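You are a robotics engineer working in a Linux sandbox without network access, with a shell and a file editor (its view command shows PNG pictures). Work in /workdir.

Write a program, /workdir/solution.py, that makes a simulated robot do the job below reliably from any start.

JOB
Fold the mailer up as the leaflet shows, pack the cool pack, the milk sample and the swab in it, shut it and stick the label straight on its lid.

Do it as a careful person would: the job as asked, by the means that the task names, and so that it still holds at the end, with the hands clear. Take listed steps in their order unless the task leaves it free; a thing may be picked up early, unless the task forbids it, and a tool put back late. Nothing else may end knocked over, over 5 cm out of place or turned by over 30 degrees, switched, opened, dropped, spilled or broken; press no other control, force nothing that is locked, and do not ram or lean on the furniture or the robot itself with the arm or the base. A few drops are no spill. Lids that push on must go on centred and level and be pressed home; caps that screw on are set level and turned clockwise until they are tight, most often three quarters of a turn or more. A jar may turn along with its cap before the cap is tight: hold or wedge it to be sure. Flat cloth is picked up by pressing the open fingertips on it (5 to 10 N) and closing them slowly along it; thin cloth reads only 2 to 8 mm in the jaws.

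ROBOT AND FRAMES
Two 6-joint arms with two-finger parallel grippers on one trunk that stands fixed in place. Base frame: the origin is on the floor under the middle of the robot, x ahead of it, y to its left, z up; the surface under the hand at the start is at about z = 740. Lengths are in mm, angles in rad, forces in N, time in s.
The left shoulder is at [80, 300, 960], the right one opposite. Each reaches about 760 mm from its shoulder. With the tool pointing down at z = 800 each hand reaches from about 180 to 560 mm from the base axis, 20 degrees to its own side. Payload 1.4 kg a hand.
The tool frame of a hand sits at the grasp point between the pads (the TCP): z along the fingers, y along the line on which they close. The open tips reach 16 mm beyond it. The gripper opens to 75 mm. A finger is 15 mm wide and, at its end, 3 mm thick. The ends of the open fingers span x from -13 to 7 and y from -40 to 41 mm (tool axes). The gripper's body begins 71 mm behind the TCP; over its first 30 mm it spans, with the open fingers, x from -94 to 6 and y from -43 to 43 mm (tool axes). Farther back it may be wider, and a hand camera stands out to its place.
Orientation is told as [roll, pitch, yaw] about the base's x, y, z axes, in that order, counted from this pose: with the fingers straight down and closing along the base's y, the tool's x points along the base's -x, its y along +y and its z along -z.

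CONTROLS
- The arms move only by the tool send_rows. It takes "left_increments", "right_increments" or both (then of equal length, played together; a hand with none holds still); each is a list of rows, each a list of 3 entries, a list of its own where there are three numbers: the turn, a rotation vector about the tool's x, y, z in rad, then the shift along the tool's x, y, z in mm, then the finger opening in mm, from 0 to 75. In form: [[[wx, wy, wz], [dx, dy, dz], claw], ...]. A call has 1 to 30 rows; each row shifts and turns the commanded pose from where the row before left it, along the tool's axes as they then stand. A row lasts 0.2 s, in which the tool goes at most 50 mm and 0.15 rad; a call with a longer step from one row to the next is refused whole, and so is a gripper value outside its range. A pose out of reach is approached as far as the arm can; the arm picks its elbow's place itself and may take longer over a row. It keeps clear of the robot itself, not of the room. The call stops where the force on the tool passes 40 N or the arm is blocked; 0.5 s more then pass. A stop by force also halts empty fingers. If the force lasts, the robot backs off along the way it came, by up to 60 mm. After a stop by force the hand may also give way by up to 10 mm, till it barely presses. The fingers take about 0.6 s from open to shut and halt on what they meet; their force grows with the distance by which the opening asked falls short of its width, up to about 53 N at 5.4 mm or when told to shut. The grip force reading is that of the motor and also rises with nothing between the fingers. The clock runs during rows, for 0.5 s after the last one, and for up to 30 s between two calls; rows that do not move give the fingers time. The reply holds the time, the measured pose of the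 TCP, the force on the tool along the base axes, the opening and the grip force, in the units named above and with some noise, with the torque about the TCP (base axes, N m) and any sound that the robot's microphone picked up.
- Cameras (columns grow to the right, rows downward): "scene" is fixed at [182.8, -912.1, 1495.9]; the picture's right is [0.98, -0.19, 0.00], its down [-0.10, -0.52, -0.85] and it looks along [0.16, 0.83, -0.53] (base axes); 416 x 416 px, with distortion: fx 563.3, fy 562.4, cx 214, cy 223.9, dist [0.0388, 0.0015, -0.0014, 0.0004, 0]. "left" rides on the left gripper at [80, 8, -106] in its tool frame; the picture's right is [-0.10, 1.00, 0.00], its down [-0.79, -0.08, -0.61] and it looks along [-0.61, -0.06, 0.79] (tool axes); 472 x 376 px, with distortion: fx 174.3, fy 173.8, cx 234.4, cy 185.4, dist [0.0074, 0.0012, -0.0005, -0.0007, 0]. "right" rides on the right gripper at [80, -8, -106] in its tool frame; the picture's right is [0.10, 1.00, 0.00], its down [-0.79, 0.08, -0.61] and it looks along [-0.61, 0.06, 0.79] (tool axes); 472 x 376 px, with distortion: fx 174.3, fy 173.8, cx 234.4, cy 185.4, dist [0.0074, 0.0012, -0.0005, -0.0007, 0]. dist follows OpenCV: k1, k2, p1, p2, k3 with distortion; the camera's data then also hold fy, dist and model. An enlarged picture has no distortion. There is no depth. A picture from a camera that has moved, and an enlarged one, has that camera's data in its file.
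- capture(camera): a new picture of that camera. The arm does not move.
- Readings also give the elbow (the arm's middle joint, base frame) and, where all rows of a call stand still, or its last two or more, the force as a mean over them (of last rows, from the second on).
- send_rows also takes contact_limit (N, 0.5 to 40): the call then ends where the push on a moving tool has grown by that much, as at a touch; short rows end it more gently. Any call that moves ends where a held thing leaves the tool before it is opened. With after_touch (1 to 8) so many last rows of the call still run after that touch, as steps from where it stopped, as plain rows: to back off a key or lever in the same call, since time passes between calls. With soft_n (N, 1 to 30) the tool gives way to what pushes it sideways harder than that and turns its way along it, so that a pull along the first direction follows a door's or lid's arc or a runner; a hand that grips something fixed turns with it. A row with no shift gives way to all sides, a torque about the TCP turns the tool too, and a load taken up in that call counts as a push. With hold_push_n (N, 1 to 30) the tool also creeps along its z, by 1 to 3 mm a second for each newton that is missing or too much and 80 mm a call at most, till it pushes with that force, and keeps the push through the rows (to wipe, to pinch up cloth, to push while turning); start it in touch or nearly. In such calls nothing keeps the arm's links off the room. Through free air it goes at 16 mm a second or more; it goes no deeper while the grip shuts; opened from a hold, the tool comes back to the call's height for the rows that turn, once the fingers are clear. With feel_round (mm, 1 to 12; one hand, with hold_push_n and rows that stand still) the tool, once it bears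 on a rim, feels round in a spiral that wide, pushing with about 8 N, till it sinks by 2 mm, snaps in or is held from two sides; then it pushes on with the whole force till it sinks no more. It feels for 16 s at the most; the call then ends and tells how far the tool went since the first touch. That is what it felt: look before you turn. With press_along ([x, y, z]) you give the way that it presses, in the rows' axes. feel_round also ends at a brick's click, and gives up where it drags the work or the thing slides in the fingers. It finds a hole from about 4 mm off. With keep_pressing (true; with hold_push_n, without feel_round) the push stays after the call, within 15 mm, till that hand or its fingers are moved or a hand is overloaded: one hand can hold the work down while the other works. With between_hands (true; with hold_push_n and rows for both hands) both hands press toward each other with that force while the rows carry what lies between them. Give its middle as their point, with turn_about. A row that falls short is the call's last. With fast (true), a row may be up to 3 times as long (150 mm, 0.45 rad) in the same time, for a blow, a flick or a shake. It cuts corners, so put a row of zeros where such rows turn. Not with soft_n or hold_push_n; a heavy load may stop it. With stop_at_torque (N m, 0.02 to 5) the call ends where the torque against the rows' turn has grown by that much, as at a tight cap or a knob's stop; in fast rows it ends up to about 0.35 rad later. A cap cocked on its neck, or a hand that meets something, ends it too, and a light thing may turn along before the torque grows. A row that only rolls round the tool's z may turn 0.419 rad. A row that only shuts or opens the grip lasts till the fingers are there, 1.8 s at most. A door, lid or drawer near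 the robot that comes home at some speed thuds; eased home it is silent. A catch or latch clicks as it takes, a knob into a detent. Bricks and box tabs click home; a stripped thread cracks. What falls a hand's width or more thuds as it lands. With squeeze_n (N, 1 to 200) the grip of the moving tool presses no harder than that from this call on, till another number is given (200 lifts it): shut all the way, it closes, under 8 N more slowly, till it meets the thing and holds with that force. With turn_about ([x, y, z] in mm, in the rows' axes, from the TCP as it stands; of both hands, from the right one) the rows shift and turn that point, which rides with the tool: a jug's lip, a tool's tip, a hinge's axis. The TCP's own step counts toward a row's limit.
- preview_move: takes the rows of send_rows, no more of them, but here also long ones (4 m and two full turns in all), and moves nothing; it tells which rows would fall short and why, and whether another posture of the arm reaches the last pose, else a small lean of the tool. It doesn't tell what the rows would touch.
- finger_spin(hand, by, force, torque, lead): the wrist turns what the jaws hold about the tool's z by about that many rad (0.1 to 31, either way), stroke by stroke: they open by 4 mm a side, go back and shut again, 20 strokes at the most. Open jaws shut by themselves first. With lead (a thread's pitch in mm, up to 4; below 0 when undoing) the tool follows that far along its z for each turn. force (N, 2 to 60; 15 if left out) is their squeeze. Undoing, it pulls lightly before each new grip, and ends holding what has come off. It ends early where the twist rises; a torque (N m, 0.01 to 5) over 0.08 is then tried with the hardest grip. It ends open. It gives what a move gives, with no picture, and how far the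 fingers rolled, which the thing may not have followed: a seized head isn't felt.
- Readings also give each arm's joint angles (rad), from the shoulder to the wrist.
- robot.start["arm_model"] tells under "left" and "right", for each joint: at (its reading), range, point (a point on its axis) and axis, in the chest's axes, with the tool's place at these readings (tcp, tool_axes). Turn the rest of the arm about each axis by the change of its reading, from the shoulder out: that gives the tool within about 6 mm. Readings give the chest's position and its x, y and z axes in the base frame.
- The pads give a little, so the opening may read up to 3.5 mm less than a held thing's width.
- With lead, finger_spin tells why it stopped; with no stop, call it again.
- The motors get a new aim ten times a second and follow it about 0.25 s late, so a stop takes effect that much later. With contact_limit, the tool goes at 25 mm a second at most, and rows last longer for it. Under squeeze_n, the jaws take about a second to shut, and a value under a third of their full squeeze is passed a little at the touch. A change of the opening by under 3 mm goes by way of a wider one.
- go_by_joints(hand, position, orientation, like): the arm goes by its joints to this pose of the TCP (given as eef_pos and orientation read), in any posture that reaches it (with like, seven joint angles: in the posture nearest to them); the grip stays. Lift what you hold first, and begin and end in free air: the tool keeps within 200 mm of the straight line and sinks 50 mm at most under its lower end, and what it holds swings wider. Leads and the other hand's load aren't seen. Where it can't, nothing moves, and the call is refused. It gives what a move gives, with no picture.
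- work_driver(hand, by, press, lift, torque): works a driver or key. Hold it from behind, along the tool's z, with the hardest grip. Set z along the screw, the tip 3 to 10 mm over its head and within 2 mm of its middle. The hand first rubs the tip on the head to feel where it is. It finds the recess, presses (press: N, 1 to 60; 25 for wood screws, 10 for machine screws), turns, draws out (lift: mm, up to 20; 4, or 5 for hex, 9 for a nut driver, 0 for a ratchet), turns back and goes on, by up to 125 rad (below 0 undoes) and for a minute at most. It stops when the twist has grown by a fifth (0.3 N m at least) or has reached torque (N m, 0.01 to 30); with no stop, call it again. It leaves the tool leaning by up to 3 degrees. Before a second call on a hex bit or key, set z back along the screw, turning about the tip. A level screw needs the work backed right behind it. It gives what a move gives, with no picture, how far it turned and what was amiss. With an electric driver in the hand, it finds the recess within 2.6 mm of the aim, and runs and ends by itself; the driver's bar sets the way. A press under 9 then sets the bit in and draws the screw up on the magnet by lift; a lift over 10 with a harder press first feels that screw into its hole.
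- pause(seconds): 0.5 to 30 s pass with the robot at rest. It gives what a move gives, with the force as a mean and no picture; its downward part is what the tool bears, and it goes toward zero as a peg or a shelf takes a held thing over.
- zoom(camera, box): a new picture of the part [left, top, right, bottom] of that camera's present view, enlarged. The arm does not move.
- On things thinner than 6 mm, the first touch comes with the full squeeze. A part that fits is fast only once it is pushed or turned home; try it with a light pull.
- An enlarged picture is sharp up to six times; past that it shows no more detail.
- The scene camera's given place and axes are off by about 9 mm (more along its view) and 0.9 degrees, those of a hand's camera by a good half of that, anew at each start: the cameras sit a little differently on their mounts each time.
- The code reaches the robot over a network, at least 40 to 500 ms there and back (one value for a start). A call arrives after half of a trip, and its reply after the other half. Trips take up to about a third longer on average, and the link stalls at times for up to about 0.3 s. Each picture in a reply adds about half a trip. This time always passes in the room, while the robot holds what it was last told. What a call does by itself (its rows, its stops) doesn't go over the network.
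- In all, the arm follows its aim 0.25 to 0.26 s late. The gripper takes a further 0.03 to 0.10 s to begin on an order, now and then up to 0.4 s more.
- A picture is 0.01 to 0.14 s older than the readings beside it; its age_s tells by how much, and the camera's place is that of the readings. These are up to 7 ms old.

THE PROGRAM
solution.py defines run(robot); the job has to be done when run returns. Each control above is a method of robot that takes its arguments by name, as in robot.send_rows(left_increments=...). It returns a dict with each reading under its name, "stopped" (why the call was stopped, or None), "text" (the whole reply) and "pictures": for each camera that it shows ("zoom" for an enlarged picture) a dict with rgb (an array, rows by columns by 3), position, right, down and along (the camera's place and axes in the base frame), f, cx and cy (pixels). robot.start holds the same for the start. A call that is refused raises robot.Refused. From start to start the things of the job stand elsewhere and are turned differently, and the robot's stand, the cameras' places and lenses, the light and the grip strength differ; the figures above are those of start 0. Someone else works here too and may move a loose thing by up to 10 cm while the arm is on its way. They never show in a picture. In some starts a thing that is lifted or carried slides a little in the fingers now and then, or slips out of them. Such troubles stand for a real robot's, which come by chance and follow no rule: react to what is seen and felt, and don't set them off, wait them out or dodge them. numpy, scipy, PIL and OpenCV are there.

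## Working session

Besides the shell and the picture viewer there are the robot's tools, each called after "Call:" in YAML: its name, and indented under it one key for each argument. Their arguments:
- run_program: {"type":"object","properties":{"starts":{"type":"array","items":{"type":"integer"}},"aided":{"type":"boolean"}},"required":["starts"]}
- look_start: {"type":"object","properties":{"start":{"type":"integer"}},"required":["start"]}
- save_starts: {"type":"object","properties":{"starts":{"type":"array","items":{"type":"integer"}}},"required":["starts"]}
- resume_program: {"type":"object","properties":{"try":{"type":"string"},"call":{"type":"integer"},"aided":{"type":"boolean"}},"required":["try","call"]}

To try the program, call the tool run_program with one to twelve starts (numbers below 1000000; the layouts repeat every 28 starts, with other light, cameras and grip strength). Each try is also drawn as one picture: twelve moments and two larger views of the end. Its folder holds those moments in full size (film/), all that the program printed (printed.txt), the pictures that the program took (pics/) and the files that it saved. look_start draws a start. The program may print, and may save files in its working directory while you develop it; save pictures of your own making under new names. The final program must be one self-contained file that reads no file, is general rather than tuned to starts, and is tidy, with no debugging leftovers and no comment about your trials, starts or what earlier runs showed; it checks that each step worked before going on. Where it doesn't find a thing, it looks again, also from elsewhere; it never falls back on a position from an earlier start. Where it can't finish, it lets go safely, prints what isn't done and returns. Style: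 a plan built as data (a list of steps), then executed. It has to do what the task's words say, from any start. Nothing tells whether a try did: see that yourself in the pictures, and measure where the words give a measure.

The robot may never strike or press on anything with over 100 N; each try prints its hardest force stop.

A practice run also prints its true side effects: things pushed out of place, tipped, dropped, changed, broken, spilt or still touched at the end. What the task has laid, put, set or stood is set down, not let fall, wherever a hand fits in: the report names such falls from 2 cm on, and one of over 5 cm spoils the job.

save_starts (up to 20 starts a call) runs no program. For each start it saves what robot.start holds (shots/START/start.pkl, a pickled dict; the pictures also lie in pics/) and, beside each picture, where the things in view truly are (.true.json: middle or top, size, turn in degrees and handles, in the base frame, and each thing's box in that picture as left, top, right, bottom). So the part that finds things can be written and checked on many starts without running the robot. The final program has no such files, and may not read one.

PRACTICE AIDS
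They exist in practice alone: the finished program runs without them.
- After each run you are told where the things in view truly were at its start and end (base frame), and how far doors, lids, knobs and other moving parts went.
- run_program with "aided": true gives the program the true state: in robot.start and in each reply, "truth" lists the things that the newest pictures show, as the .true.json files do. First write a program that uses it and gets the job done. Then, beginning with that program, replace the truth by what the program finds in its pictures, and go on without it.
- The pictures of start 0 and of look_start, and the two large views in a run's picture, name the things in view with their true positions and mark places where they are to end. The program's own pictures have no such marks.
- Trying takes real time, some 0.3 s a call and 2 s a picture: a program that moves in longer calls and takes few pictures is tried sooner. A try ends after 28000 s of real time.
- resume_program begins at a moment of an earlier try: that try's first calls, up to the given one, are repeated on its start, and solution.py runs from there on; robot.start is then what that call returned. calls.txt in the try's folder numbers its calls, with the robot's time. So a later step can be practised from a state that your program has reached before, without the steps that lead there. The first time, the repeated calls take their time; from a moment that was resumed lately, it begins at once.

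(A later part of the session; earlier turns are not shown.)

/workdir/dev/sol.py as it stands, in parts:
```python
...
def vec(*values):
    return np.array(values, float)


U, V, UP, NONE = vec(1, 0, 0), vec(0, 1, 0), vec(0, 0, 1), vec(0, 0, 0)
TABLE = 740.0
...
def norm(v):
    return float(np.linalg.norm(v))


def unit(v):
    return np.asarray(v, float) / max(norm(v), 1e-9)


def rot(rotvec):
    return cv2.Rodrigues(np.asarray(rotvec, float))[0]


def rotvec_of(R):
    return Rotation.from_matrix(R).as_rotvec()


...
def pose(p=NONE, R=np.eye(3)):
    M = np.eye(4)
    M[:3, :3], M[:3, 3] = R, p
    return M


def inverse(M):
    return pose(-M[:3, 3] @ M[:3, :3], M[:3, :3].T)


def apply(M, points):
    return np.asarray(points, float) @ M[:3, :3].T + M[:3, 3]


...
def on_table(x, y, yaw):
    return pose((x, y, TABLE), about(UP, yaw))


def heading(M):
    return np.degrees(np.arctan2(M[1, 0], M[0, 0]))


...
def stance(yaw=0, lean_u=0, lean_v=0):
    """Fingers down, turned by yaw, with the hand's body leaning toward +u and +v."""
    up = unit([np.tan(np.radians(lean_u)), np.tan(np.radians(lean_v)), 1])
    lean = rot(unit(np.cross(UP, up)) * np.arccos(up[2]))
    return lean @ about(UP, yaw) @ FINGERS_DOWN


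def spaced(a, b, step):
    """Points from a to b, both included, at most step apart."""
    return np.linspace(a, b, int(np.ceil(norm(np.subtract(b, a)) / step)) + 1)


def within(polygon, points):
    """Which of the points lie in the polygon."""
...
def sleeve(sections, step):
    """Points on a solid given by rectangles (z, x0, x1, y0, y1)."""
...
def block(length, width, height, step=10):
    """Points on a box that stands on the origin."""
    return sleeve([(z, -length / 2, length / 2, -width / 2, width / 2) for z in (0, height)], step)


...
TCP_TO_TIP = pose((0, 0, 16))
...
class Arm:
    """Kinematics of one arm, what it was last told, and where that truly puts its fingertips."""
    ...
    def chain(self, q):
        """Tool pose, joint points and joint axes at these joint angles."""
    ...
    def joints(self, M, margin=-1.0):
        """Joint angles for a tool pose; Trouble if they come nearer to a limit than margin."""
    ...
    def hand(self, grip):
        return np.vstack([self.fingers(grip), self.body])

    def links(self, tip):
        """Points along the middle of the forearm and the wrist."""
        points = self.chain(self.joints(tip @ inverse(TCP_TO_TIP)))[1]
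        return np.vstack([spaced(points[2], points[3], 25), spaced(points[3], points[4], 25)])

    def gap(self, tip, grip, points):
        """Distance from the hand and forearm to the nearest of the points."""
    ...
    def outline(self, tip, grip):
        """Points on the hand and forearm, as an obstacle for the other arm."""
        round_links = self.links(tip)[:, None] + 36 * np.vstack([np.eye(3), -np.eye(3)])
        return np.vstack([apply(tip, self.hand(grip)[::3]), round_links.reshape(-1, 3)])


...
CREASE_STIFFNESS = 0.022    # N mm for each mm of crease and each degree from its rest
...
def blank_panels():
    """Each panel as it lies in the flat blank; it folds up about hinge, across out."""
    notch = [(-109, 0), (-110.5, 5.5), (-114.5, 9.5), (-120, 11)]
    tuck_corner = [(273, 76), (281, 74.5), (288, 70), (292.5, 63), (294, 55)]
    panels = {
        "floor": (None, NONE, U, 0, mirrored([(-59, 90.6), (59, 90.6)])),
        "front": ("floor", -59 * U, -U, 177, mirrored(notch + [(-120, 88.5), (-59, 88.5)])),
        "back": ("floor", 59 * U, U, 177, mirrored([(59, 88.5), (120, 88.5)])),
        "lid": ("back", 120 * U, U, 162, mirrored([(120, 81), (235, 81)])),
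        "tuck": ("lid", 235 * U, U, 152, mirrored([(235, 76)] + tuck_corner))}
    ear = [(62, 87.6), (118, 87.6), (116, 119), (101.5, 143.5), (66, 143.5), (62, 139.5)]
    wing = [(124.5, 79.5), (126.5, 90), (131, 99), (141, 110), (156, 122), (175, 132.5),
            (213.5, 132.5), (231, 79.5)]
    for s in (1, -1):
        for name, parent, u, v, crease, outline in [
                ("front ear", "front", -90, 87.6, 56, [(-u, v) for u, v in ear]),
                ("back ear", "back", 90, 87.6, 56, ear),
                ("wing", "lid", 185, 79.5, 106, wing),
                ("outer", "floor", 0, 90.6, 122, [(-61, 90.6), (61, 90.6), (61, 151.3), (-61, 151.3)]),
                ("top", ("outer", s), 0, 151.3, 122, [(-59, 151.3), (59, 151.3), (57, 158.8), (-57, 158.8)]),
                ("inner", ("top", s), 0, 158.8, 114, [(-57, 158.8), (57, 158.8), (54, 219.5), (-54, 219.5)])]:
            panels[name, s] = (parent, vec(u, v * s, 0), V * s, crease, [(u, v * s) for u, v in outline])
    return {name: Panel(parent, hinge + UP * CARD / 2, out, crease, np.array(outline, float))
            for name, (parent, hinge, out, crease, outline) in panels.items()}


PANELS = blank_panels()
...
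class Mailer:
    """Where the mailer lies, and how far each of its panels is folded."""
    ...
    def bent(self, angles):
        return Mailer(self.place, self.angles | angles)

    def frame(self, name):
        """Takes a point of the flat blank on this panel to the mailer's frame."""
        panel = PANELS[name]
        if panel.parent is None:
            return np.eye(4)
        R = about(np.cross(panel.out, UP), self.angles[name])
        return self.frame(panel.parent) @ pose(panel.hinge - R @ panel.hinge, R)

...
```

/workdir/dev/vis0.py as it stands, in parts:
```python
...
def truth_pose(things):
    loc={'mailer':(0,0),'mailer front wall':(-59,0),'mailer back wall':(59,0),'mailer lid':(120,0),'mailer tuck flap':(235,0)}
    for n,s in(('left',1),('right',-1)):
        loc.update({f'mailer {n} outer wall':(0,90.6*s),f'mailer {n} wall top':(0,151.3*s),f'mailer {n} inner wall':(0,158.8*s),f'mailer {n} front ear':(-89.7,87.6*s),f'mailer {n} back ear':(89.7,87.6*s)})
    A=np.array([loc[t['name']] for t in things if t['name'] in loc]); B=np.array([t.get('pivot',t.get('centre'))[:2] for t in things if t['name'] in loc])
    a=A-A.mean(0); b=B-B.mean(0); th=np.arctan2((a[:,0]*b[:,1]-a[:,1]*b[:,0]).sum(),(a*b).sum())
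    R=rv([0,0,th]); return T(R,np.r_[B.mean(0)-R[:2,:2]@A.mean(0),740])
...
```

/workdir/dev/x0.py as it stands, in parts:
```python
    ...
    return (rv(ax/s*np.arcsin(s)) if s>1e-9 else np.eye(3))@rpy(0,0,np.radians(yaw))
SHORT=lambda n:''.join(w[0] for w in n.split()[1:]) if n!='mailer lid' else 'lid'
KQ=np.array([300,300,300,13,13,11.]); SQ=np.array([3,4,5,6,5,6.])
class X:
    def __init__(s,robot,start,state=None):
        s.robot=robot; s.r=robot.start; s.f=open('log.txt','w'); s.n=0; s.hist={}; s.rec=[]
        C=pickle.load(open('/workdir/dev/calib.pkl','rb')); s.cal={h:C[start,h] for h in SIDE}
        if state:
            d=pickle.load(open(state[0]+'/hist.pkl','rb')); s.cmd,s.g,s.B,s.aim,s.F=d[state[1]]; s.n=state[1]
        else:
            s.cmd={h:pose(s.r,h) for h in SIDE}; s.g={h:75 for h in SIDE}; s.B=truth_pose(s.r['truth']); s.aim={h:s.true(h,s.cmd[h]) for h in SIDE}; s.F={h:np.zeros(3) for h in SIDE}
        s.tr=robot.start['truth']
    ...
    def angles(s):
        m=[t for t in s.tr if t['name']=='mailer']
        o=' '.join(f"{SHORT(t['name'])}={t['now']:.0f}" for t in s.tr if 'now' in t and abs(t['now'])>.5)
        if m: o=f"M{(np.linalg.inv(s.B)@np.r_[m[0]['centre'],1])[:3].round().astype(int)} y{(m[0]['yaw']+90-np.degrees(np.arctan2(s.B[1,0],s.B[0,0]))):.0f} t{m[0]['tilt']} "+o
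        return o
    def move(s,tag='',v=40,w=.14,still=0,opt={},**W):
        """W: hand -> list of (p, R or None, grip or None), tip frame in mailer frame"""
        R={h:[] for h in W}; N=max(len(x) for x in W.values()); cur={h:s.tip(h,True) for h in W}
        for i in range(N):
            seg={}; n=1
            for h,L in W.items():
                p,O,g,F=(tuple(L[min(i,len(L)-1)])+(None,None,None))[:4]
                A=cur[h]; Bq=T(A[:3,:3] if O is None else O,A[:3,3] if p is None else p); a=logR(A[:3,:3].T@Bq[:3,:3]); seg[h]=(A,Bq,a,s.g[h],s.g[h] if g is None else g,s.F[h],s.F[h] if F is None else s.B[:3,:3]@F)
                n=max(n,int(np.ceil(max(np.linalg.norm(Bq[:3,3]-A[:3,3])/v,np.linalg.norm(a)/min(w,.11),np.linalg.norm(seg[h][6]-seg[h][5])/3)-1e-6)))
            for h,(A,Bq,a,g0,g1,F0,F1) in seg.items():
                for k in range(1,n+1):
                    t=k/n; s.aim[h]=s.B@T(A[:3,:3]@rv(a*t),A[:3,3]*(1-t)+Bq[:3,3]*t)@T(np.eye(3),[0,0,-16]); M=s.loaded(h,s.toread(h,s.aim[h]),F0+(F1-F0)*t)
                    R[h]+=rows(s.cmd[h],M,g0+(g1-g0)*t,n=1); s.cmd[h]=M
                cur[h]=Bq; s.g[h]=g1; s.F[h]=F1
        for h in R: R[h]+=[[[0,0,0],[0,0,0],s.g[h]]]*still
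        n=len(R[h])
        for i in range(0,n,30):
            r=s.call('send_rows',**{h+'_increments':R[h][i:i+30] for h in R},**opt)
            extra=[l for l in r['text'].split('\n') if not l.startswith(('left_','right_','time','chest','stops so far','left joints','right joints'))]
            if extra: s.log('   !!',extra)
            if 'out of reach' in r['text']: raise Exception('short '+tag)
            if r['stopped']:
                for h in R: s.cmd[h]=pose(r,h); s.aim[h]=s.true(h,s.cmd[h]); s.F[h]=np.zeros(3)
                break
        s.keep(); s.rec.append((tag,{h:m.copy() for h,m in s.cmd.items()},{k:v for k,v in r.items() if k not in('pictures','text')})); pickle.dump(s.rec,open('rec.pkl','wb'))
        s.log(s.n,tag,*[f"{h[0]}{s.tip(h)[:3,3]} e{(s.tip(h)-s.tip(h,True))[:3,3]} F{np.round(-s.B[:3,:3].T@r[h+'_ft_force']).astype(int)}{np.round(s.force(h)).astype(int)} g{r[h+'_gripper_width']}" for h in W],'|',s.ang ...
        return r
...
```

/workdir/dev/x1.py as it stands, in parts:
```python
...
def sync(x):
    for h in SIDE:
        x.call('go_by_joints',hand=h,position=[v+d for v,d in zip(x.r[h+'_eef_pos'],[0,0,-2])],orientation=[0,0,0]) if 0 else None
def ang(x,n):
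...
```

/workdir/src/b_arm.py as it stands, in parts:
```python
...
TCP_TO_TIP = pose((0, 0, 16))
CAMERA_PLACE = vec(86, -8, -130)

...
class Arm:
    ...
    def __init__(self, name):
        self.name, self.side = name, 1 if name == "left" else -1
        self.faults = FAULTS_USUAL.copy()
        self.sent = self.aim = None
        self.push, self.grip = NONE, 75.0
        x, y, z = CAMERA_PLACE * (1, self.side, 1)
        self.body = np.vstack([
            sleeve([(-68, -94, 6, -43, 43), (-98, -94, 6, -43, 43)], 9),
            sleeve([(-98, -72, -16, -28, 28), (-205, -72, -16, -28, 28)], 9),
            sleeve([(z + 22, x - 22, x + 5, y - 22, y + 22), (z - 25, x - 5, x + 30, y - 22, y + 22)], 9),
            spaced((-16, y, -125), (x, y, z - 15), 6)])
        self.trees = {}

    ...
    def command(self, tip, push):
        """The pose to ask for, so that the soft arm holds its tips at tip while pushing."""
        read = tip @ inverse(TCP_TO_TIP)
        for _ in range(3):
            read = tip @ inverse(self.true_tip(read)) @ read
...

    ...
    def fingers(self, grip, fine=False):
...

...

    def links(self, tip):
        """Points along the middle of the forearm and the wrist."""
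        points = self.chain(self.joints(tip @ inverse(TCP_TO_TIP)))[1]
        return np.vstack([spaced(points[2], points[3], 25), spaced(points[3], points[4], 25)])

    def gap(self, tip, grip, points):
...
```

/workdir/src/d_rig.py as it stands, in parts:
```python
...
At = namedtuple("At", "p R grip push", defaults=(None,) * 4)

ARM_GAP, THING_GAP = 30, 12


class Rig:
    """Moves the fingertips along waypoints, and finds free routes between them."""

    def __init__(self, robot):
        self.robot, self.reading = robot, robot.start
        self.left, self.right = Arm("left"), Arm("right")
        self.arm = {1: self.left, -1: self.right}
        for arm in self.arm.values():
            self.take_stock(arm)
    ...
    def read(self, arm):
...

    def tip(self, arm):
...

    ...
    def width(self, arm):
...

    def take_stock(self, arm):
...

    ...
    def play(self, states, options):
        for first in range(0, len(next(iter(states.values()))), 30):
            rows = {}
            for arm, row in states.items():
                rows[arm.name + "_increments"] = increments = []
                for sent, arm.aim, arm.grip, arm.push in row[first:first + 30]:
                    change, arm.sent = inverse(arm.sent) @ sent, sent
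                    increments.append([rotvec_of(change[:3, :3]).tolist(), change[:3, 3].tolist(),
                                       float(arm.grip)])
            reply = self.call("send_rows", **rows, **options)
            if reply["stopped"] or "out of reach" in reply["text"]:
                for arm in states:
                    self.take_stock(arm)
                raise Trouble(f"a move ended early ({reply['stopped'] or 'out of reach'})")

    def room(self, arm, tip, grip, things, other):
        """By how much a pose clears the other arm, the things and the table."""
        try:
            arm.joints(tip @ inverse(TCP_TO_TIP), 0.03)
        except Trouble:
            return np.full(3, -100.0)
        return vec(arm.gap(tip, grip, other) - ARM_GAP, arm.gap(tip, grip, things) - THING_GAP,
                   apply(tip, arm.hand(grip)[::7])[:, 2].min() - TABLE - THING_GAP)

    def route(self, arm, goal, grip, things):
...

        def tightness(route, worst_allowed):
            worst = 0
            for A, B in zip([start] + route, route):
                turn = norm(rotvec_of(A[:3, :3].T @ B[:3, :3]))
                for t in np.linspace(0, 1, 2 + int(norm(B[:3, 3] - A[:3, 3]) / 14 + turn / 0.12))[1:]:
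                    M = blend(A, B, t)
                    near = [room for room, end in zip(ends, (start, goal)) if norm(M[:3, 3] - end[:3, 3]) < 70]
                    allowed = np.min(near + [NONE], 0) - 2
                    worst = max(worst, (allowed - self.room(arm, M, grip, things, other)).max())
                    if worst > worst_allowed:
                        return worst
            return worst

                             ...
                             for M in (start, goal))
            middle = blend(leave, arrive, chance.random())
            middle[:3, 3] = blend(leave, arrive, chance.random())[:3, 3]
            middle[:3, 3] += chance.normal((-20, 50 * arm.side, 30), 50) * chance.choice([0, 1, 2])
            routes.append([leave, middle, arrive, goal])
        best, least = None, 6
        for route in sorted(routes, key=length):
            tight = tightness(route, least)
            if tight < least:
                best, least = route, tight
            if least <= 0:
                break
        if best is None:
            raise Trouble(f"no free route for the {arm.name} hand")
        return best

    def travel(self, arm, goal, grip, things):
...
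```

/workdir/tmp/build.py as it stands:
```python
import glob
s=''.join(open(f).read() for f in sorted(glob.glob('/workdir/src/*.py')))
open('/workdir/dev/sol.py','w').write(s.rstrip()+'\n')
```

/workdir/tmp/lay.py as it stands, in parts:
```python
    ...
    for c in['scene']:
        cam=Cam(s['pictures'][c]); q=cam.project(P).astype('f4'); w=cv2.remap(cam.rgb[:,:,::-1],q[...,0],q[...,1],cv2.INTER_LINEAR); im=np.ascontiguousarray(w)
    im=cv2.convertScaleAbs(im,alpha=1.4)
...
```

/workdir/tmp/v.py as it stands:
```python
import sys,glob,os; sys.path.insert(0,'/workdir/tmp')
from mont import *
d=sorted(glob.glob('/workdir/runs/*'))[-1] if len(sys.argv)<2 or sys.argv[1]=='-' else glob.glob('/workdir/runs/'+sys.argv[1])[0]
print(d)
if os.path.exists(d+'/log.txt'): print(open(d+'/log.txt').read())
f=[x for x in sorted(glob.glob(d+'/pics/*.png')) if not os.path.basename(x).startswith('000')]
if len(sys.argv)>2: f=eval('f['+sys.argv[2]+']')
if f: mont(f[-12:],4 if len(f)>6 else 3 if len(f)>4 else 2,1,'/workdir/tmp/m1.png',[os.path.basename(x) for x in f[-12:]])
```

```bash
cd /workdir; python tmp/v.py -; python -c "
import pickle,glob
o=pickle.load(open(glob.glob('runs/023*/out.pkl')[0],'rb')); print(len(o))
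for x in o[:5]: print(x[-1][:420])"
```

```text
/workdir/runs/023_start22
381
right hand would fall short: row 2, 3 (row 2: the arm would meet the robot's body; short by 6.0 mm and 0.0 rad; no clear posture reaches the last pose from here; it does with the tool turned by [0.489, -0.035, -0.175] rad about the base axes)
right hand would fall short: row 2, 3 (row 2: the arm would meet the robot's body; short by 12.0 mm and 0.0 rad; no clear posture reaches the last pose from here; it does with the tool turned by [0.506, 0.087, -0.052] rad about the base axes)
every row is in reach
right hand would fall short: row 3 (row 3: the arm would meet the other arm; short by 172.0 mm and 0.0 rad; no clear posture reaches the last pose from here; it does with the tool turned by [0.0, -0.524, 0.087] rad about the base axes)
right hand would fall short: row 3 (row 3: the arm would meet the other arm; short by 93.0 mm and 0.0 rad; no clear posture reaches the last pose from here; it does with the tool turned by [0.262, 0.052, 0.017] rad about the base axes)
```

View /workdir/tmp/m1.png

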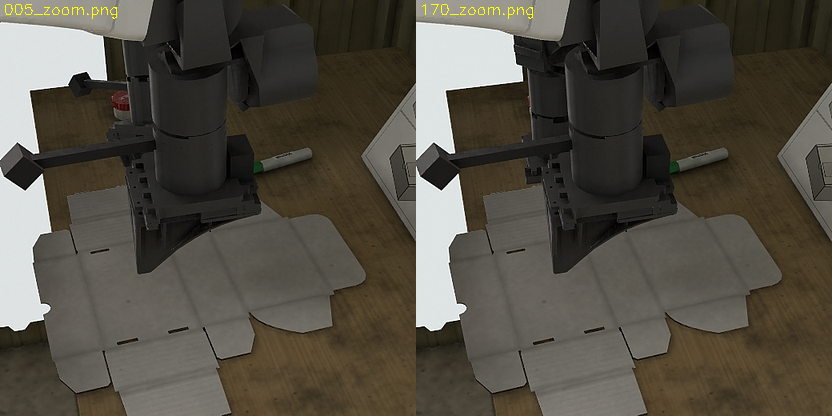

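```bash
cd /workdir; cat > tmp/a.py <<'E'
import sys; sys.path.insert(0,'/workdir/dev')
from sol import *
import pickle,glob,re
np.set_printoptions(precision=0,suppress=True,linewidth=200)
o=pickle.load(open(glob.glob('/workdir/runs/023*/out.pkl')[0],'rb'))
L,R=Arm('left'),Arm('right'); D=[];free=[];body=[]
for rd,sent,w,W,t in o:
    m=re.search(r'short: row 3 \(row 3: the arm would meet the (other arm|robot.s body); short by ([\d.]+) mm',t)
    if m:
        G=W[3].copy(); G[:3,3]+=unit(W[2][:3,3]-W[3][:3,3])*float(m[2]); (D if m[1]=='other arm' else body).append((rd@TCP_TO_TIP,w,G@TCP_TO_TIP))
    elif t.startswith('every'): free.append((rd@TCP_TO_TIP,w,W[3]@TCP_TO_TIP))
    m=re.search(r'short: row 2.*\(row 2: the arm would meet the robot.s body; short by ([\d.]+) mm',t)
    if m:
        G=W[2].copy(); G[:3,3]+=unit(W[1][:3,3]-W[2][:3,3])*float(m[1]); body.append((0,0,G@TCP_TO_TIP))
print(len(D),len(free),len(body)); pickle.dump((D,free,body),open('/workdir/tmp/bound.pkl','wb'))
gs=[]
for lt,w,rt in D:
    P=np.vstack([apply(lt,L.hand(w))]); Q=apply(rt,R.hand(0)); d,i=cKDTree(P).query(Q); k=d.argmin()
    lk=cKDTree(L.links(lt)).query(R.links(rt))[0].min()
    gs.append((R.gap(rt,0,L.outline(lt,w)),d[k],lk,*L.hand(w)[i[k]],*R.hand(0)[k],w))
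gs=np.array(gs); print(np.percentile(gs[:,0],[0,5,25,50,75,95,100])); print(gs[np.argsort(gs[:,0])][::6])
print('free',np.percentile([R.gap(rt,0,L.outline(lt,w)) for lt,w,rt in free],[0,10,50]) if free else None)
for _,_,rt in body[:14]:
    P=apply(rt,R.hand(0)); k=np.hypot(P[:,0],P[:,1]).argmin(); print(rt[:3,3],R.links(rt)[-1],R.links(rt)[-4],P[k])
E
python tmp/a.py
```

```text
240 40 61
[-11.   1.   1.   3.  16.  46.  60.]
[[ -11.    1.  144.   64.   14. -108.  -52.   43.  -98.    0.]
 [   1.    1.  140.  -44.  -34.  -98.  -61.   43.  -68.    0.]
 [   1.    1.  135.  -14.  -50.  -68.  -14.   17.  -48.   75.]
 [   1.    1.  123.  -94.  -43.  -90.  -68.    0.  -66.    0.]
 [   1.    1.  137.  -61.  -17.  -98.  -94.  -12.  -68.    0.]
 [   1.    1.  136.  -94.  -34.  -98.  -41.    0.  -66.    0.]
 [   1.    1.  133.  -58.  -58.  -58.   -8.   17.  -48.   75.]
 [   1.    1.   93.  101.   14. -142.   -7.   10.  -33.   75.]
 [   1.    1.  132.  -61.  -25.  -68.  -87.  -19.  -68.    0.]
 [   1.    1.  137.  -69.    9.  -98.  -94.   34.  -90.    0.]
 [   1.    1.  145.   73.  -30. -115.  -32.   28.  -98.    0.]
 [   1.    1.  154.  -94.    0.  -68.    6.   43.  -83.    0.]
 [   2.    1.  145.  -47.  -19.  -53.  -36.   43.  -90.    0.]
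 [   2.    2.  137.  -81.  -56.  -68.  -52.   43.  -90.   75.]
 [   2.    2.  135.  -77.  -34.  -68.  -77.   43.  -76.    0.]
 [   2.    2.  139.  -74.  -12.  -68.  -94.   34.  -76.    0.]
 [   2.    2.  136.  -86.  -26.  -68.  -52.   43.  -98.    0.]
 [   2.    2.  101.  -77.   17.  -68.  -94.   43.  -76.    0.]
 [   2.    2.  135.    6.  -34.  -83.  -69.   43.  -68.    0.]
 [   3.    0.  126.   52.   -8. -138.  -94.   34.  -68.    0.]
 [   3.    3.  129.  -81.  -50.  -68.  -94.   43.  -68.   75.]
 [   3.    3.  156.  -14.  -62.  -66.  -36.   43.  -68.   75.]
 [   4.    4.  150.  -94.  -43.  -98.  -19.   43.  -68.    0.]
 [   5.    5.  138.  -77.  -43.  -98.  -94.   34.  -68.    0.]
 [   6.    4.  147.  -72.  -28. -178.   90.   30. -155.    0.]
 [   9.    9.  139.  -94.  -43.  -68.  -32.   28. -116.    0.]
 [  10.    9.  131.  -94.  -26.  -98.   98.   30. -121.    0.]
 [  12.   12.  147.  -94.  -43.  -68.  -19.   43.  -90.    0.]
 [  13.    7.  140.   64.  -30. -108.  -69.   43.  -83.    0.]
 [  15.   14.  131.  -94.   43.  -68.  -61.   43.  -68.    0.]
 [  16.   14.  137.  -94.   43.  -68.  -61.   43.  -83.    0.]
 [  19.   19.  135.    6.  -56.  -53.  -94.  -43.  -98.   75.]
 [  23.   22.  145.  -94.    0.  -98.   -2.   43.  -68.    0.]
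 [  26.   26.  146.  -56.  -28. -143.  -94.   43.  -68.    0.]
 [  29.   29.  129.  -94.  -43.  -98.    6.   43.  -90.    0.]
 [  31.   53.   95.    6.  -43.  -98.  -94.  -43.  -68.    0.]
 [  39.   39.  144.  -56.  -28. -178.  -94.   43.  -98.    0.]
 [  44.   44.  143.    6.  -43.  -98.  -94.  -43.  -68.    0.]
 [  47.   48.  187.  -72.  -28. -178.    6.   43.  -68.   75.]
 [  56.   58.  133.  -69.  -43.  -68.  -94.   43.  -98.    0.]]
free [0. 1. 2.]
[170. -87. 853.] [ 256. -133. 1013.] [ 253. -136. 1087.] [161. -88. 933.]
[173. -27. 793.] [232. -79. 963.] [ 230.  -81. 1037.] [ 92.   5. 967.]
[201. -52. 817.] [132. -71. 991.] [ 123. -100. 1059.] [100. -10. 909.]
[183. -93. 833.] [ 112.  -51. 1001.] [ 110.  -58. 1075.] [  78.  -22. 1011.]
[172. -81. 821.] [ 226. -113.  998.] [ 224. -116. 1071.] [ 75. -48. 988.]
[ 255. -205.  855.] [ 231. -288. 1021.] [ 200. -290. 1088.] [ 112. -228.  936.]
[ 185. -131.  809.] [ 178. -189.  987.] [ 155. -210. 1054.] [  46. -137.  912.]
[182. -83. 825.] [ 181.  -53. 1010.] [ 181.  -55. 1084.] [ 30. -78. 949.]
[172. -81. 857.] [ 128.  -73. 1040.] [ 124.  -88. 1112.] [  84.  -64. 1044.]
[ 276. -156.  783.] [ 226. -208.  957.] [ 189. -228. 1017.] [ 202. -172.  858.]
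[ 268. -161.  777.] [ 209. -206.  950.] [ 173. -229. 1010.] [ 218. -134.  886.]
[188. -56. 802.] [182. -30. 987.] [ 182.  -29. 1061.] [ 35. -10. 915.]
[181. -30. 824.] [ 183.  -52. 1011.] [ 173.  -73. 1081.] [ 77. -93. 902.]
[168. -68. 812.] [224. -62. 991.] [ 224.  -63. 1065.] [153. -21. 899.]
```

```bash
cd /workdir; cat > tmp/a.py <<'E'
import sys; sys.path.insert(0,'/workdir/dev')
from sol import *
import pickle
from scipy.spatial.distance import cdist
np.set_printoptions(precision=0,suppress=True,linewidth=200)
D,free,body=pickle.load(open('/workdir/tmp/bound.pkl','rb'))
L,R=Arm('left'),Arm('right')
def fr(a,t):
    q=a.joints(t@inverse(TCP_TO_TIP)); M,P,A=a.chain(q); return t,P
S=[(fr(L,lt),fr(R,rt),w) for lt,w,rt in D]; F=[(fr(L,lt),fr(R,rt),w) for lt,w,rt in free]
def segs(f,x,s):
    t,P=f; o=[np.linspace(P[2],P[3],12),np.linspace(P[3],P[4],5),apply(t,np.linspace((x[5],0,x[6]),(x[7],0,x[8]),12)),apply(t,np.linspace((x[9],0,x[10]),(x[11],0,x[12]),6))]
    return np.vstack(o),np.concatenate([np.full(len(p),r) for p,r in zip(o,x[:4])]),np.concatenate([np.full(len(p),i) for i,p in enumerate(o)])
def gap(s,x,full=False):
    a,ra,ia=segs(s[0],x,1); b,rb,ib=segs(s[1],x,-1); d=cdist(a,b)-ra[:,None]-rb
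    if full: i,j=np.unravel_index(d.argmin(),d.shape); return d.min(),ia[i],ib[j],s[2]
    return d.min()
x0=np.array([50,60,60,50,0,-44,-180,-44,-90,-40,-80,-10,-40.])
f=least_squares(lambda x:np.r_[[gap(s,x) for s in S],[min(0,gap(s,x)) for s in F],(x-x0)*.05],x0,loss='soft_l1',f_scale=2)
print(f.x); g=np.array([gap(s,f.x,True) for s in S]); print(np.percentile(g[:,0],[0,5,25,50,75,95,100]))
import collections; print(collections.Counter((int(a),int(b)) for a,b in g[:,1:3]))
for w in (0,75): print(w,np.percentile(g[g[:,3]==w,0],[5,50,95]))
print(g[np.argsort(-abs(g[:,0]))[:10]].T)
B=[fr(R,rt) for _,_,rt in body]
def bg(f_,y):
    a,ra,ia=segs(f_,f.x,1); c=np.linspace((y[0],0,y[1]),(y[0],0,y[2]),20); return (cdist(a,c)-ra[:,None]).min()-y[3]
y0=np.array([0,500,1100,100.]); h=least_squares(lambda y:np.r_[[bg(b,y) for b in B],(y-y0)*.01],y0,loss='soft_l1'); print(h.x,np.percentile(h.fun[:-4],[0,10,25,50,75,90,100]))
print(np.array([np.r_[b[1][4],b[0][:3,3]] for b,r in zip(B,h.fun) if r>15])[:12])
E
python tmp/a.py
```

```text
[  44.   69.   32.   13.   -0.  -44. -180.  -60. -117.  -25.  -50.   48.  -60.]
[-23. -12.  -5.   0.   7.  21.  64.]
Counter({(1, 1): 214, (1, 2): 9, (3, 3): 6, (1, 0): 4, (3, 1): 3, (1, 3): 2, (2, 1): 1, (0, 1): 1})
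0 [-12.  -1.  21.]
75 [-7.  3. 21.]
[[64. 56. 46. 45. 38. 37. 31. 30. 28. 26.]
 [ 1.  3.  1.  1.  1.  1.  1.  1.  1.  1.]
 [ 0.  1.  1.  1.  1.  2.  1.  1.  1.  1.]
 [ 0. 75. 75.  0. 75.  0.  0.  0.  0.  0.]]
[-402.  489. 1265.  507.] [-65. -42.  -8.   0.  13.  20.  55.]
[[ 232.  -79.  963.  173.  -27.  793.]
 [ 192. -156.  907.  234. -145.  725.]
 [ 192. -107.  868.  258. -108.  692.]
 [ 205. -153.  895.  250. -170.  714.]
 [ 259. -102.  990.  171.  -62.  829.]
 [ 277. -243.  952.  283. -182.  774.]
 [ 280. -137.  921.  207.  -91.  754.]
 [ 245.  -44.  984.  170.  -33.  812.]
 [ 211. -205.  926.  204. -101.  770.]
 [ 223. -133.  942.  211. -112.  756.]
 [ 252. -157.  961.  304. -180.  782.]
 [ 282. -266.  939.  308. -174.  778.]]
```

```bash
cd /workdir; python - <<'E'
s=open('src/b_arm.py').read()
s=s.replace("CAMERA_PLACE = vec(86, -8, -130)","CAMERA_PLACE = vec(91, -8, -135)")
s=s.replace("sleeve([(z + 22, x - 22, x + 5, y - 22, y + 22), (z - 25, x - 5, x + 30, y - 22, y + 22)], 9),\n            spaced((-16, y, -125), (x, y, z - 15), 6)])","block(36, 32, 36, 9) + (x, y, z - 18), spaced((-16, y, z), (x, y, z), 6)])")
s=s.replace('''    def links(self, tip):
        """Points along the middle of the forearm and the wrist."""
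        points = self.chain(self.joints(tip @ inverse(TCP_TO_TIP)))[1]
        return np.vstack([spaced(points[2], points[3], 25), spaced(points[3], points[4], 25)])
''','''    def links(self, tip):
        """Points along the middle of the forearm; the last four are the wrist."""
        points = self.chain(self.joints(tip @ inverse(TCP_TO_TIP)))[1]
        return np.vstack([np.linspace(points[2], points[3], 10), np.linspace(points[3], points[4], 4)])
''')
open('src/b_arm.py','w').write(s)
s=open('src/d_rig.py').read()
s=s.replace("ARM_GAP, THING_GAP = 30, 12","HAND_GAP, WRIST_GAP, THING_GAP = 18, 150, 14")
a=s.index("    def room(self"); b=s.index("        def tightness")
s=s[:a]+'''    def room(self, arm, tip, grip, things, other, wrist):
        """By how much a pose clears the other arm, the things and the table."""
        try:
            arm.joints(tip @ inverse(TCP_TO_TIP), 0.03)
        except Trouble:
            return np.full(4, -100.0)
        return vec(arm.gap(tip, grip, other) - HAND_GAP,
                   np.linalg.norm(arm.links(tip)[-4:, None] - wrist, axis=2).min() - WRIST_GAP,
                   arm.gap(tip, grip, things) - THING_GAP,
                   apply(tip, arm.hand(grip)[::7])[:, 2].min() - TABLE - THING_GAP)

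    def allowed(self, arm, route):
        """Whether the robot itself would follow the route."""
        sent = [arm.sent] + [arm.command(M, NONE) for M in route]
        rows = [row_between(A, B, arm.grip) for A, B in zip(sent, sent[1:])]
        return "fall short" not in self.call("preview_move", **{arm.name + "_increments": rows})["text"]

    def route(self, arm, goal, grip, things):
        """The shortest of many tried routes that is no tighter than its own ends."""
        partner, start = self.arm[-arm.side], arm.aim
        around = (max(grip, arm.grip), things, partner.outline(partner.aim, partner.grip),
                  partner.links(partner.aim)[-4:])
        arm.command(goal, NONE)
        ends = [np.minimum(self.room(arm, M, *around), 0) for M in (start, goal)]

'''+s[b:]
s=s.replace("allowed = np.min(near + [NONE], 0) - 2\n                    worst = max(worst, (allowed - self.room(arm, M, grip, things, other)).max())","worst = max(worst, (np.min(near + [np.zeros(4)], 0) - 2 - self.room(arm, M, *around)).max())")
s=s.replace("if tight < least:\n","if tight < least and self.allowed(arm, route):\n")
s=s.replace('''                    change, arm.sent = inverse(arm.sent) @ sent, sent
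                    increments.append([rotvec_of(change[:3, :3]).tolist(), change[:3, 3].tolist(),
                                       float(arm.grip)])
''','''                    increments.append(row_between(arm.sent, sent, arm.grip))
                    arm.sent = sent
''')
s=s.replace('''class Rig:''','''def row_between(A, B, grip):
    change = inverse(A) @ B
    return [rotvec_of(change[:3, :3]).tolist(), change[:3, 3].tolist(), float(grip)]


class Rig:''')
open('src/d_rig.py','w').write(s)
E
cat > src/g_job.py <<'E'
# ---------------------------------------------------------------- the steps

class Job:
    def __init__(self, robot):
        self.rig = Rig(robot)
        self.left, self.right, self.arm = self.rig.left, self.rig.right, self.rig.arm
        self.box = None
        self.others = {}

    def obstacles(self):
        return np.vstack([self.box.points()] + list(self.others.values()))

    def where(self, arm):
        return inverse(self.box.place) @ self.rig.tip(arm)

    def aimed(self, arm):
        return inverse(self.box.place) @ arm.aim

    def felt(self, arm):
        return self.rig.felt(arm) @ self.box.place[:3, :3]

    def go(self, arm, path, step=30):
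        self.rig.move({arm: path}, self.box.place, step)

    def both(self, paths, step=30):
        self.rig.move(paths, self.box.place, step)

    def reach(self, arm, p, R, grip=0):
        self.rig.travel(arm, self.box.place @ pose(p, R), grip, self.obstacles())

    def park(self, arm):
        self.rig.travel(arm, pose((330, 270 * arm.side, 930), stance()), arm.grip, self.obstacles())

    def press(self, arm, p, R, force):
        """Sets the shut fingertips on p and presses down."""
        self.reach(arm, p + 14 * UP, R)
        self.go(arm, [At(p), At(p - 2 * UP, push=-force * UP)], 6)

    def lift_off(self, arm, height=25):
        p = self.aimed(arm)[:3, 3]
        self.go(arm, [At(p + 2 * UP, push=NONE), At(p + height * UP)], 15)

    def settle(self, arm, p, along):
        """Makes up for what the soft arm has fallen short of p along a direction."""
        for _ in range(2):
            short = (p - self.where(arm)[:3, 3]) @ along
            if abs(short) < 1:
                break
            self.go(arm, [At(self.aimed(arm)[:3, 3] + along * np.clip(short, -8, 8)), At()], 6)

    def prise(self, arm, holder, hinge, out, reach, R, height, thrust, weight):
        """Lifts an edge off the table: a finger thrusts against it and rises with it."""
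        edge = hinge + out * (reach + 2.5)
        balance = holder.push @ self.box.place[:3, :3]

        def at(z):
            force = np.interp(z / reach, [0.3, 0.8], [thrust, weight / 0.8])
            p = hinge + out * (np.sqrt(reach ** 2 - z ** 2) + 2.5 - 0.45 * force) + UP * max(z, 0.5)
            down = max(force * z / reach - 1.5 * weight, 0) if z else 2
            return At(p, push=-out * force - UP * down), At(push=balance + 0.8 * force * out)

        self.reach(arm, edge + 6 * out + 14 * UP, R)
        self.go(arm, [At(edge + 6 * out + UP), At(edge + 1.5 * out + 0.5 * UP, push=-out - 3 * UP)], 5)
        self.both(dict(zip((arm, holder), zip(at(0)))), 4)
        self.both(dict(zip((arm, holder), zip(*map(at, spaced(0, height, 5)[1:])))), 8)
        held = self.felt(arm) @ -out
        self.both({arm: [At(at(height)[0].p + 3 * out, push=NONE), At(edge + 8 * out + UP * height * 0.8)],
                   holder: [At(push=balance)]}, 8)
        return held

    def bearing(self, arm, flap, angle, spot, R, rest=None, level=False):
        """The waypoint at which the fingers just bear on the outside of a flap at this angle."""
        panel, box = PANELS[flap], self.box.bent({flap: angle})
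        F = box.frame(flap)
        back = box.frame(panel.parent)[:3, :3] @ panel.out if level and angle < 90 else -F[:3, 2]
        p, way = apply(F, (*spot, 0)), back @ F[:3, :3]
        points = apply(inverse(F) @ pose(p, R), arm.fingers(0, fine=True))
        shifts = -points[:, 2] / way[2]
        shift = shifts[within(panel.outline, points + shifts[:, None] * way)].max()
        lever = (vec(*spot, 0) - panel.hinge) @ panel.out
        sprung = 0 if rest is None else np.clip(angle - rest, 0, 8 + 0.36 * angle)
        force = CREASE_STIFFNESS * panel.crease * sprung / lever
        return At(p + back * (shift - 0.4 * force), R, 0, F[:3, 2] * force)

    def crease(self, arm, flap, spot, stance_at, peak, level=False, dwell=6):
        """Pushes a flap round to peak, holds it there and lets it spring back."""
        rest = self.box.angles[flap]

        def at(angle, loaded=True):
            return self.bearing(arm, flap, angle, spot, stance_at(angle), rest if loaded else None, level)

        first = at(max(rest, 18) if level else rest, False)
        out = self.box.frame(PANELS[flap].parent)[:3, :3] @ PANELS[flap].out
        self.reach(arm, first.p + (10 * out if level and rest < 60 else -10 * self.box.frame(flap)[:3, 2]), first.R)
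        self.go(arm, [first] + [at(a) for a in spaced(max(rest, 18), peak, 8)[1:]] + [At()], 8)
        self.settle(arm, at(peak).p, unit(at(peak).push))
        self.rig.wait(dwell)
        self.go(arm, [at(a, False) for a in spaced(peak, peak * 0.55 - 12, 12)], 12)
        self.box.angles[flap] = 0.6 * peak

    def fold_front(self):
        self.press(self.left, vec(35, 38, 2.5), stance(-50, 0, 20), 25)
        for _ in range(2):
            held = self.prise(self.right, self.left, vec(-59, 35, 0), -U, 61, stance(90, -2), 46, 14, 2.5)
            self.look()
            if self.box.angles["front"] > 10:
                break
        self.crease(self.right, "front", (-104, -55), lambda a: stance(90, 0, -np.clip((a - 30) / 3, 0, 25)), 138, True)
        self.lift_off(self.left)


E
cat > dev/h.py <<'E'
import sys,os,pickle,re,traceback,inspect
sys.path.insert(0,'/workdir/dev')
from sol import *
import sol
np.set_printoptions(precision=1,suppress=True,linewidth=200)
NAMES={'mailer front wall':'front','mailer back wall':'back','mailer lid':'lid','mailer tuck flap':'tuck'}
for n,s in(('left',1),('right',-1)):
    for a,b in(('front ear','front ear'),('back ear','back ear'),('lid wing','wing'),('outer wall','outer'),('wall top','top'),('inner wall','inner')): NAMES[f'mailer {n} {a}']=(b,s)
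def short(k): return k if isinstance(k,str) else 'lr'[k[1]<0]+''.join(w[0] for w in k[0].split())
LOG=open('log.txt','w')
def log(*a): print(re.sub(r'\[ ','[',re.sub(' +',' ',' '.join(map(str,a)))).replace('. ',' ').replace('.]',']'),file=LOG,flush=True)
def true_place(tr):
    loc={'floor':(0,0)}; A=[];B=[]
    for t in tr:
        k=NAMES.get(t['name'])
        if k and PANELS[k].parent=='floor': A.append(PANELS[k].hinge[:2]); B.append(t['pivot'][:2])
        if t['name']=='mailer': m=t
    if len(A)<2: return None
    A=np.array(A);B=np.array(B,float); a=A-A.mean(0); b=B-B.mean(0); th=np.arctan2((a[:,0]*b[:,1]-a[:,1]*b[:,0]).sum(),(a*b).sum())
    return on_table(*(B.mean(0)-rot([0,0,th])[:2,:2]@A.mean(0)),np.degrees(th))
class DevRig(Rig):
    n=0; job=None; tr=[]; ang={}; quiet=False
    def call(s,name,**k):
        r=Rig.call(s,name,**k); s.n+=1
        if r.get('truth'):
            s.tr=r['truth']; s.seen={NAMES[t['name']]:t['now'] for t in s.tr if t['name'] in NAMES}; s.ang={**s.ang,**s.seen}
        if name!='preview_move':
            ex=[l for l in r['text'].split('\n') if not l.startswith(('left_','right_','time','chest','stops so far','left joints','right joints'))]
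            if ex and 'time' in r: log('   !!',ex)
        return r
    def state(s):
        o=' '.join(f'{short(k)}={v:.0f}' for k,v in getattr(s,'seen',{}).items() if abs(v-getattr(s,'shown',{}).get(k,0))>.7)
        s.shown={**getattr(s,'shown',{}),**{k:v for k,v in getattr(s,'seen',{}).items() if abs(v-getattr(s,'shown',{}).get(k,0))>.7}}
        m=[t for t in s.tr if t['name']=='mailer']; P=true_place(s.tr)
        if P is not None and s.job.box:
            D=inverse(s.job.box.place)@P
            if norm(D[:2,3])>1.5 or abs(heading(D))>1: o=f'M{D[:2,3].round()}y{heading(D):.0f} '+o
        if m and m[0]['tilt']: o=f"t{m[0]['tilt']} "+o
        return o
    def move(s,paths,*a,**k):
        tag=[f.function for f in inspect.stack()[1:5] if f.function not in('go','both','move')][0]
        try: Rig.move(s,paths,*a,**k)
        finally:
            j=s.job; st=s.state()
            if j.box and (tag not in('travel','lift_off') or st): log(s.n,tag,*[f"{a.name[0]}{j.where(a)[:3,3].round()}e{(j.where(a)-j.aimed(a))[:3,3].round()}F{j.felt(a).round()}"+(f"g{s.width(a)}" if a.grip>0 or s.width(a)>.3 else '') for a in paths],'|',st)
    def wait(s,t): Rig.wait(s,t); log(s.n,'wait',s.state())
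sol.Rig=DevRig
class Dev(Job):
    def look(s,*a):
        P=true_place(s.rig.tr)
        if P is not None: s.box.place=P
        s.box.angles.update(getattr(s.rig,'seen',{}))
    def shot(s,P=(0,0,40),w=380):
        sc=s.sc; Q=apply(s.box.place,P)-sc['position']; z=Q@sc['along']; u=Q@sc['right']/z*sc['f']+sc['cx']; v=Q@sc['down']/z*sc['f']+sc['cy']; k=w/2*sc['f']/z
        u=np.clip(u,k,415-k); v=np.clip(v,k,415-k); s.rig.call('zoom',camera='scene',box=[int(u-k),int(v-k),int(u+k),int(v+k)]); log(s.rig.n,'shot',s.rig.state())
    def snap(s,c): s.rig.call('capture',camera=c); log(s.rig.n,'snap',s.rig.state())
    def save(s,tag=''):
        r=s.rig.robot; rd=s.rig.reading; s.rig.robot=None; s.rig.reading=None
        for a in s.arm.values(): a.trees={}
        pickle.dump(s,open(f'state{s.rig.n}.pkl','wb')); s.rig.robot=r; s.rig.reading=rd; log('=====',s.rig.n,tag,'t=%.0f'%rd['time'])
    def drag(j,goal):
        G=inverse(j.box.place)@goal; P={a:vec(0,110*s,2.5) for s,a in j.arm.items()}; O={a:stance(0,0,10*s) for s,a in j.arm.items()}
        for a in P: j.press(a,P[a]+2*UP,O[a],6)
        j.both({a:[At(P[a],push=unit(apply(G,P[a])-P[a])*4-6*UP),At(apply(G,P[a]),G[:3,:3]@O[a]),At(push=NONE),At(apply(G,P[a])+30*UP)] for a in P},8); j.look()
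def begin(robot,state=None):
    if state:
        import glob
        j=pickle.load(open(glob.glob(f'/workdir/runs/{state[0]}*/state{state[1]}.pkl')[0],'rb')); j.rig.robot=robot; j.rig.reading=robot.start; return j
    j=Dev(robot); j.rig.job=j; j.rig.tr=robot.start['truth']; j.box=Mailer(true_place(j.rig.tr)); j.sc={k:v for k,v in robot.start['pictures']['scene'].items() if k!='rgb'}
    K={10:(320,-18),12:(355,21),19:(331,-69),22:(349,-43)}; st=min(K,key=lambda k:norm(j.box.place[:2,3]-K[k]))
    C=pickle.load(open('/workdir/dev/calib.pkl','rb')); j.start=st
    for a in j.arm.values(): a.faults=C[st,a.name][0]; j.rig.take_stock(a)
    return j
def guarded(f):
    def run(robot):
        try: f(robot)
        except Exception: log(''.join(traceback.format_exc().splitlines(True)[-7:]))
    return run
E
python tmp/build.py
cat > solution.py <<'E'
import sys; sys.path.insert(0,'/workdir/dev')
from h import *
@guarded
def run(robot):
    j=begin(robot)
    j.drag(on_table(370,15,0)); j.save()
    j.fold_front(); j.look(); j.save(); j.shot()
E
python -c "
import pickle
for t in pickle.load(open('runs/020_start22/rec.pkl','rb'))[20][2]['truth']: print(t)" | cut -c1-330 | head -8
```

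```text
{'name': 'mailer', 'centre': [360.0, 0.0, 741.0], 'size': [181.0, 118.0, 3.0], 'yaw': -88.0, 'tilt': 0, 'foot_top_z': [740.0, 743.0]}
{'name': 'cool pack', 'centre': [464.0, 271.0, 750.0], 'size': [94.0, 50.0, 20.0], 'yaw': -148.0, 'tilt': 0, 'foot_top_z': [740.0, 760.0]}
{'name': 'mailer inside', 'top': [364.0, 1.0, 743.0], 'size': [137.0, 91.0], 'yaw': -88.0}
{'name': 'milk sample', 'centre': [408.0, 379.0, 757.0], 'size': [46.0, 46.0, 34.0], 'yaw': -151.0, 'tilt': 0, 'foot_top_z': [740.0, 774.0]}
{'name': 'swab', 'centre': [607.0, 174.0, 748.0], 'size': [113.0, 20.0, 17.0], 'yaw': -168.0, 'tilt': 0, 'foot_top_z': [740.0, 757.0]}
{'name': 'label', 'centre': [401.0, -408.0, 815.0], 'size': [60.0, 90.0, 0.0], 'yaw': -126.0, 'tilt': 0, 'foot_top_z': [814.0, 816.0]}
{'name': 'mailer back wall', 'centre': [450.0, 4.0, 742.0], 'moves': 'turns', 'axis': [0.03, -1.0, 0.0], 'pivot': [419.0, 2.0, 741.0], 'now': 0.1, 'shut_open': [90.0, 0.0]}
{'name': 'mailer right front ear', 'centre': [276.0, -116.0, 742.0], 'handles': [[281.0, -137.0, 742.0]], 'moves': 'turns', 'axis': [-1.0, -0.03, 0.0], 'pivot': [273.0, -90.0, 742.0], 'now': 0.0, 'shut_open': [90.0, 0.0]}
```

Call:
run_program:
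  starts: [22]
  aided: true

```text
start 22: the program ran to its end; ended at 39 s after 19 calls; force stops 1, the hardest at 40 N; side effects: ms box is still touched; picture: runs/024_start22/film.png
truly, at the start (base frame, mm): mailer middle [349.0, -43.0, 741.0], turned -87.0 degrees; cool pack middle [464.0, 271.0, 750.0], turned -148.0 degrees; mailer inside top [353.0, -42.0, 743.0], turned -87.0 degrees; milk sample middle [408.0, 379.0, 757.0], turned -151.0 degrees; swab middle [607.0, 174.0, 748.0], turned -168.0 degrees; label middle [401.0, -408.0, 815.0], turned -126.0 degrees; mailer left inner wall middle [339.0, 146.0, 741.0], turned to 0.0 degrees (shut 90.0, open 0.0); mailer front wall middle [260.0, -47.0, 741.0], turned to -0.0 degrees (shut 90.0, open 0.0); mailer left wall top middle [341.0, 113.0, 741.0], turned to 0.0 degrees (shut 90.0, open 0.0); mailer right front ear middle [267.0, -161.0, 741.0], turned to -0.0 degrees (shut 90.0, open 0.0); mailer left outer wall middle [343.0, 79.0, 741.0], turned to -0.0 degrees (shut 90.0, open 0.0); mailer left front ear middle [255.0, 66.0, 741.0], turned to -0.0 degrees (shut 90.0, open 0.0); mailer left back ear middle [431.0, 76.0, 741.0], turned to 0.0 degrees (shut 90.0, open 0.0); mailer right outer wall middle [355.0, -164.0, 741.0], turned to -0.0 degrees (shut 90.0, open 0.0); mailer right wall top middle [357.0, -198.0, 741.0], turned to 0.0 degrees (shut 90.0, open 0.0); mailer back wall middle [439.0, -38.0, 741.0], turned to -0.0 degrees (shut 90.0, open 0.0)
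truly, at the end (base frame, mm): mailer middle [382.0, 2.0, 741.0], turned -82.0 degrees; cool pack middle [464.0, 271.0, 750.0], turned -148.0 degrees; mailer inside top [386.0, 2.0, 743.0], turned -82.0 degrees; milk sample middle [408.0, 379.0, 757.0], turned -151.0 degrees; swab middle [607.0, 175.0, 748.0], turned -170.0 degrees; label middle [401.0, -408.0, 815.0], turned -126.0 degrees; mailer front wall middle [296.0, -10.0, 754.0], turned to 23.8 degrees (shut 90.0, open 0.0); mailer back wall middle [470.0, 14.0, 742.0], turned to 0.0 degrees (shut 90.0, open 0.0); mailer right front ear middle [312.0, -123.0, 753.0], turned to 0.0 degrees (shut 90.0, open 0.0); mailer left outer wall middle [365.0, 122.0, 742.0], turned to 0.1 degrees (shut 90.0, open 0.0); mailer left back ear middle [453.0, 126.0, 742.0], turned to 0.2 degrees (shut 90.0, open 0.0); mailer left wall top middle [360.0, 155.0, 742.0], turned to -0.0 degrees (shut 90.0, open 0.0); mailer left front ear middle [281.0, 102.0, 753.0], turned to 0.0 degrees (shut 90.0, open 0.0); mailer right outer wall middle [398.0, -119.0, 742.0], turned to 0.1 degrees (shut 90.0, open 0.0); mailer left inner wall middle [356.0, 188.0, 742.0], turned to -0.1 degrees (shut 90.0, open 0.0); mailer lid middle [557.0, 26.0, 742.0], turned to -0.0 degrees (shut 90.0, open 0.0)
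truly, parts that move: mailer left inner wall turns from 90 (shut) to 0 (open) degrees: 0 at the start, -0.1 to 0 on the way, -0.1 at the end; mailer front wall turns from 90 (shut) to 0 (open) degrees: -0 at the start, -0 to 44.5 on the way, 23.8 at the end; mailer left wall top turns from 90 (shut) to 0 (open) degrees: 0 at the start, 0 to 0.1 on the way, -0 at the end; mailer right front ear turns from 90 (shut) to 0 (open) degrees: -0 at the start, -0 to -0 on the way, 0 at the end; mailer left outer wall turns from 90 (shut) to 0 (open) degrees: -0 at the start, -0 to 0.1 on the way, 0.1 at the end; mailer left front ear turns from 90 (shut) to 0 (open) degrees: -0 at the start, -0 to -0 on the way, 0 at the end; mailer left back ear turns from 90 (shut) to 0 (open) degrees: 0 at the start, 0 to 0.2 on the way, 0.2 at the end; mailer right outer wall turns from 90 (shut) to 0 (open) degrees: -0 at the start, -0 to 0.1 on the way, 0.1 at the end
```

```bash
cd /workdir; python tmp/v.py -
```

```text
/workdir/runs/024_start22
3 press l[1 112 2]e[1 2 -1]F[0 -1 -5] | 
6 press r[0 -111 2]e[0 -1 -1]F[-0 0 -5] | 
7 drag l[30 165 31]e[-1 -1 -2]F[1 1 3] r[18 -53 31]e[-0 1 -2]F[0 -1 3] | M[20 47]y-3 
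===== 7 t=13
10 press l[32 42 -3]e[-3 4 -3]F[0 0 -22] | 
13 prise r[-123 38 -1]e[1 3 -2]F[1 0 -1] | 
14 prise r[-117 38 -0]e[-1 3 -1]F[14 -1 -2] l[25 42 -5]e[-10 4 -6]F[-10 1 -17] | 
15 prise r[-104 38 43]e[-5 3 -3]F[5 -1 3] l[29 42 -4]e[-6 4 -4]F[-2 1 -19] | front=44
16 prise r[-132 35 35]e[-1 -0 -2]F[0 -0 2] l[32 42 -3]e[-3 4 -3]F[1 0 -20] | front=18
 !! ['stopped in row 21 (left hand): the force on the tool passed its limit at 40 N (the readings are from after the stop); the commanded pose is now the measured one']
19 crease r[-99 -66 43]e[0 0 0]F[0 0 0] | M[15 -4]y8 front=24
 self.play({arm: [(arm.command(tip, push), tip, grip, push) for tip, grip, push in row[1:]]
 ~~~~~~~~~^^^^^^^^^^^^^^^^^^^^^^^^^^^^^^^^^^^^^^^^^^^^^^^^^^^^^^^^^^^^^^^^^^^^^^^^^^^^^^^^^
 for arm, row in states.items()}, options)
 ^^^^^^^^^^^^^^^^^^^^^^^^^^^^^^^^^^^^^^^^^
 File "/workdir/dev/sol.py", line 425, in play
 raise Trouble(f"a move ended early ({reply['stopped'] or 'out of reach'})")
sol.Trouble: a move ended early (stopped in row 21 (left hand): the force on the tool passed its limit at 40 N (the readings are from after the stop); the commanded pose is now the measured one)
```

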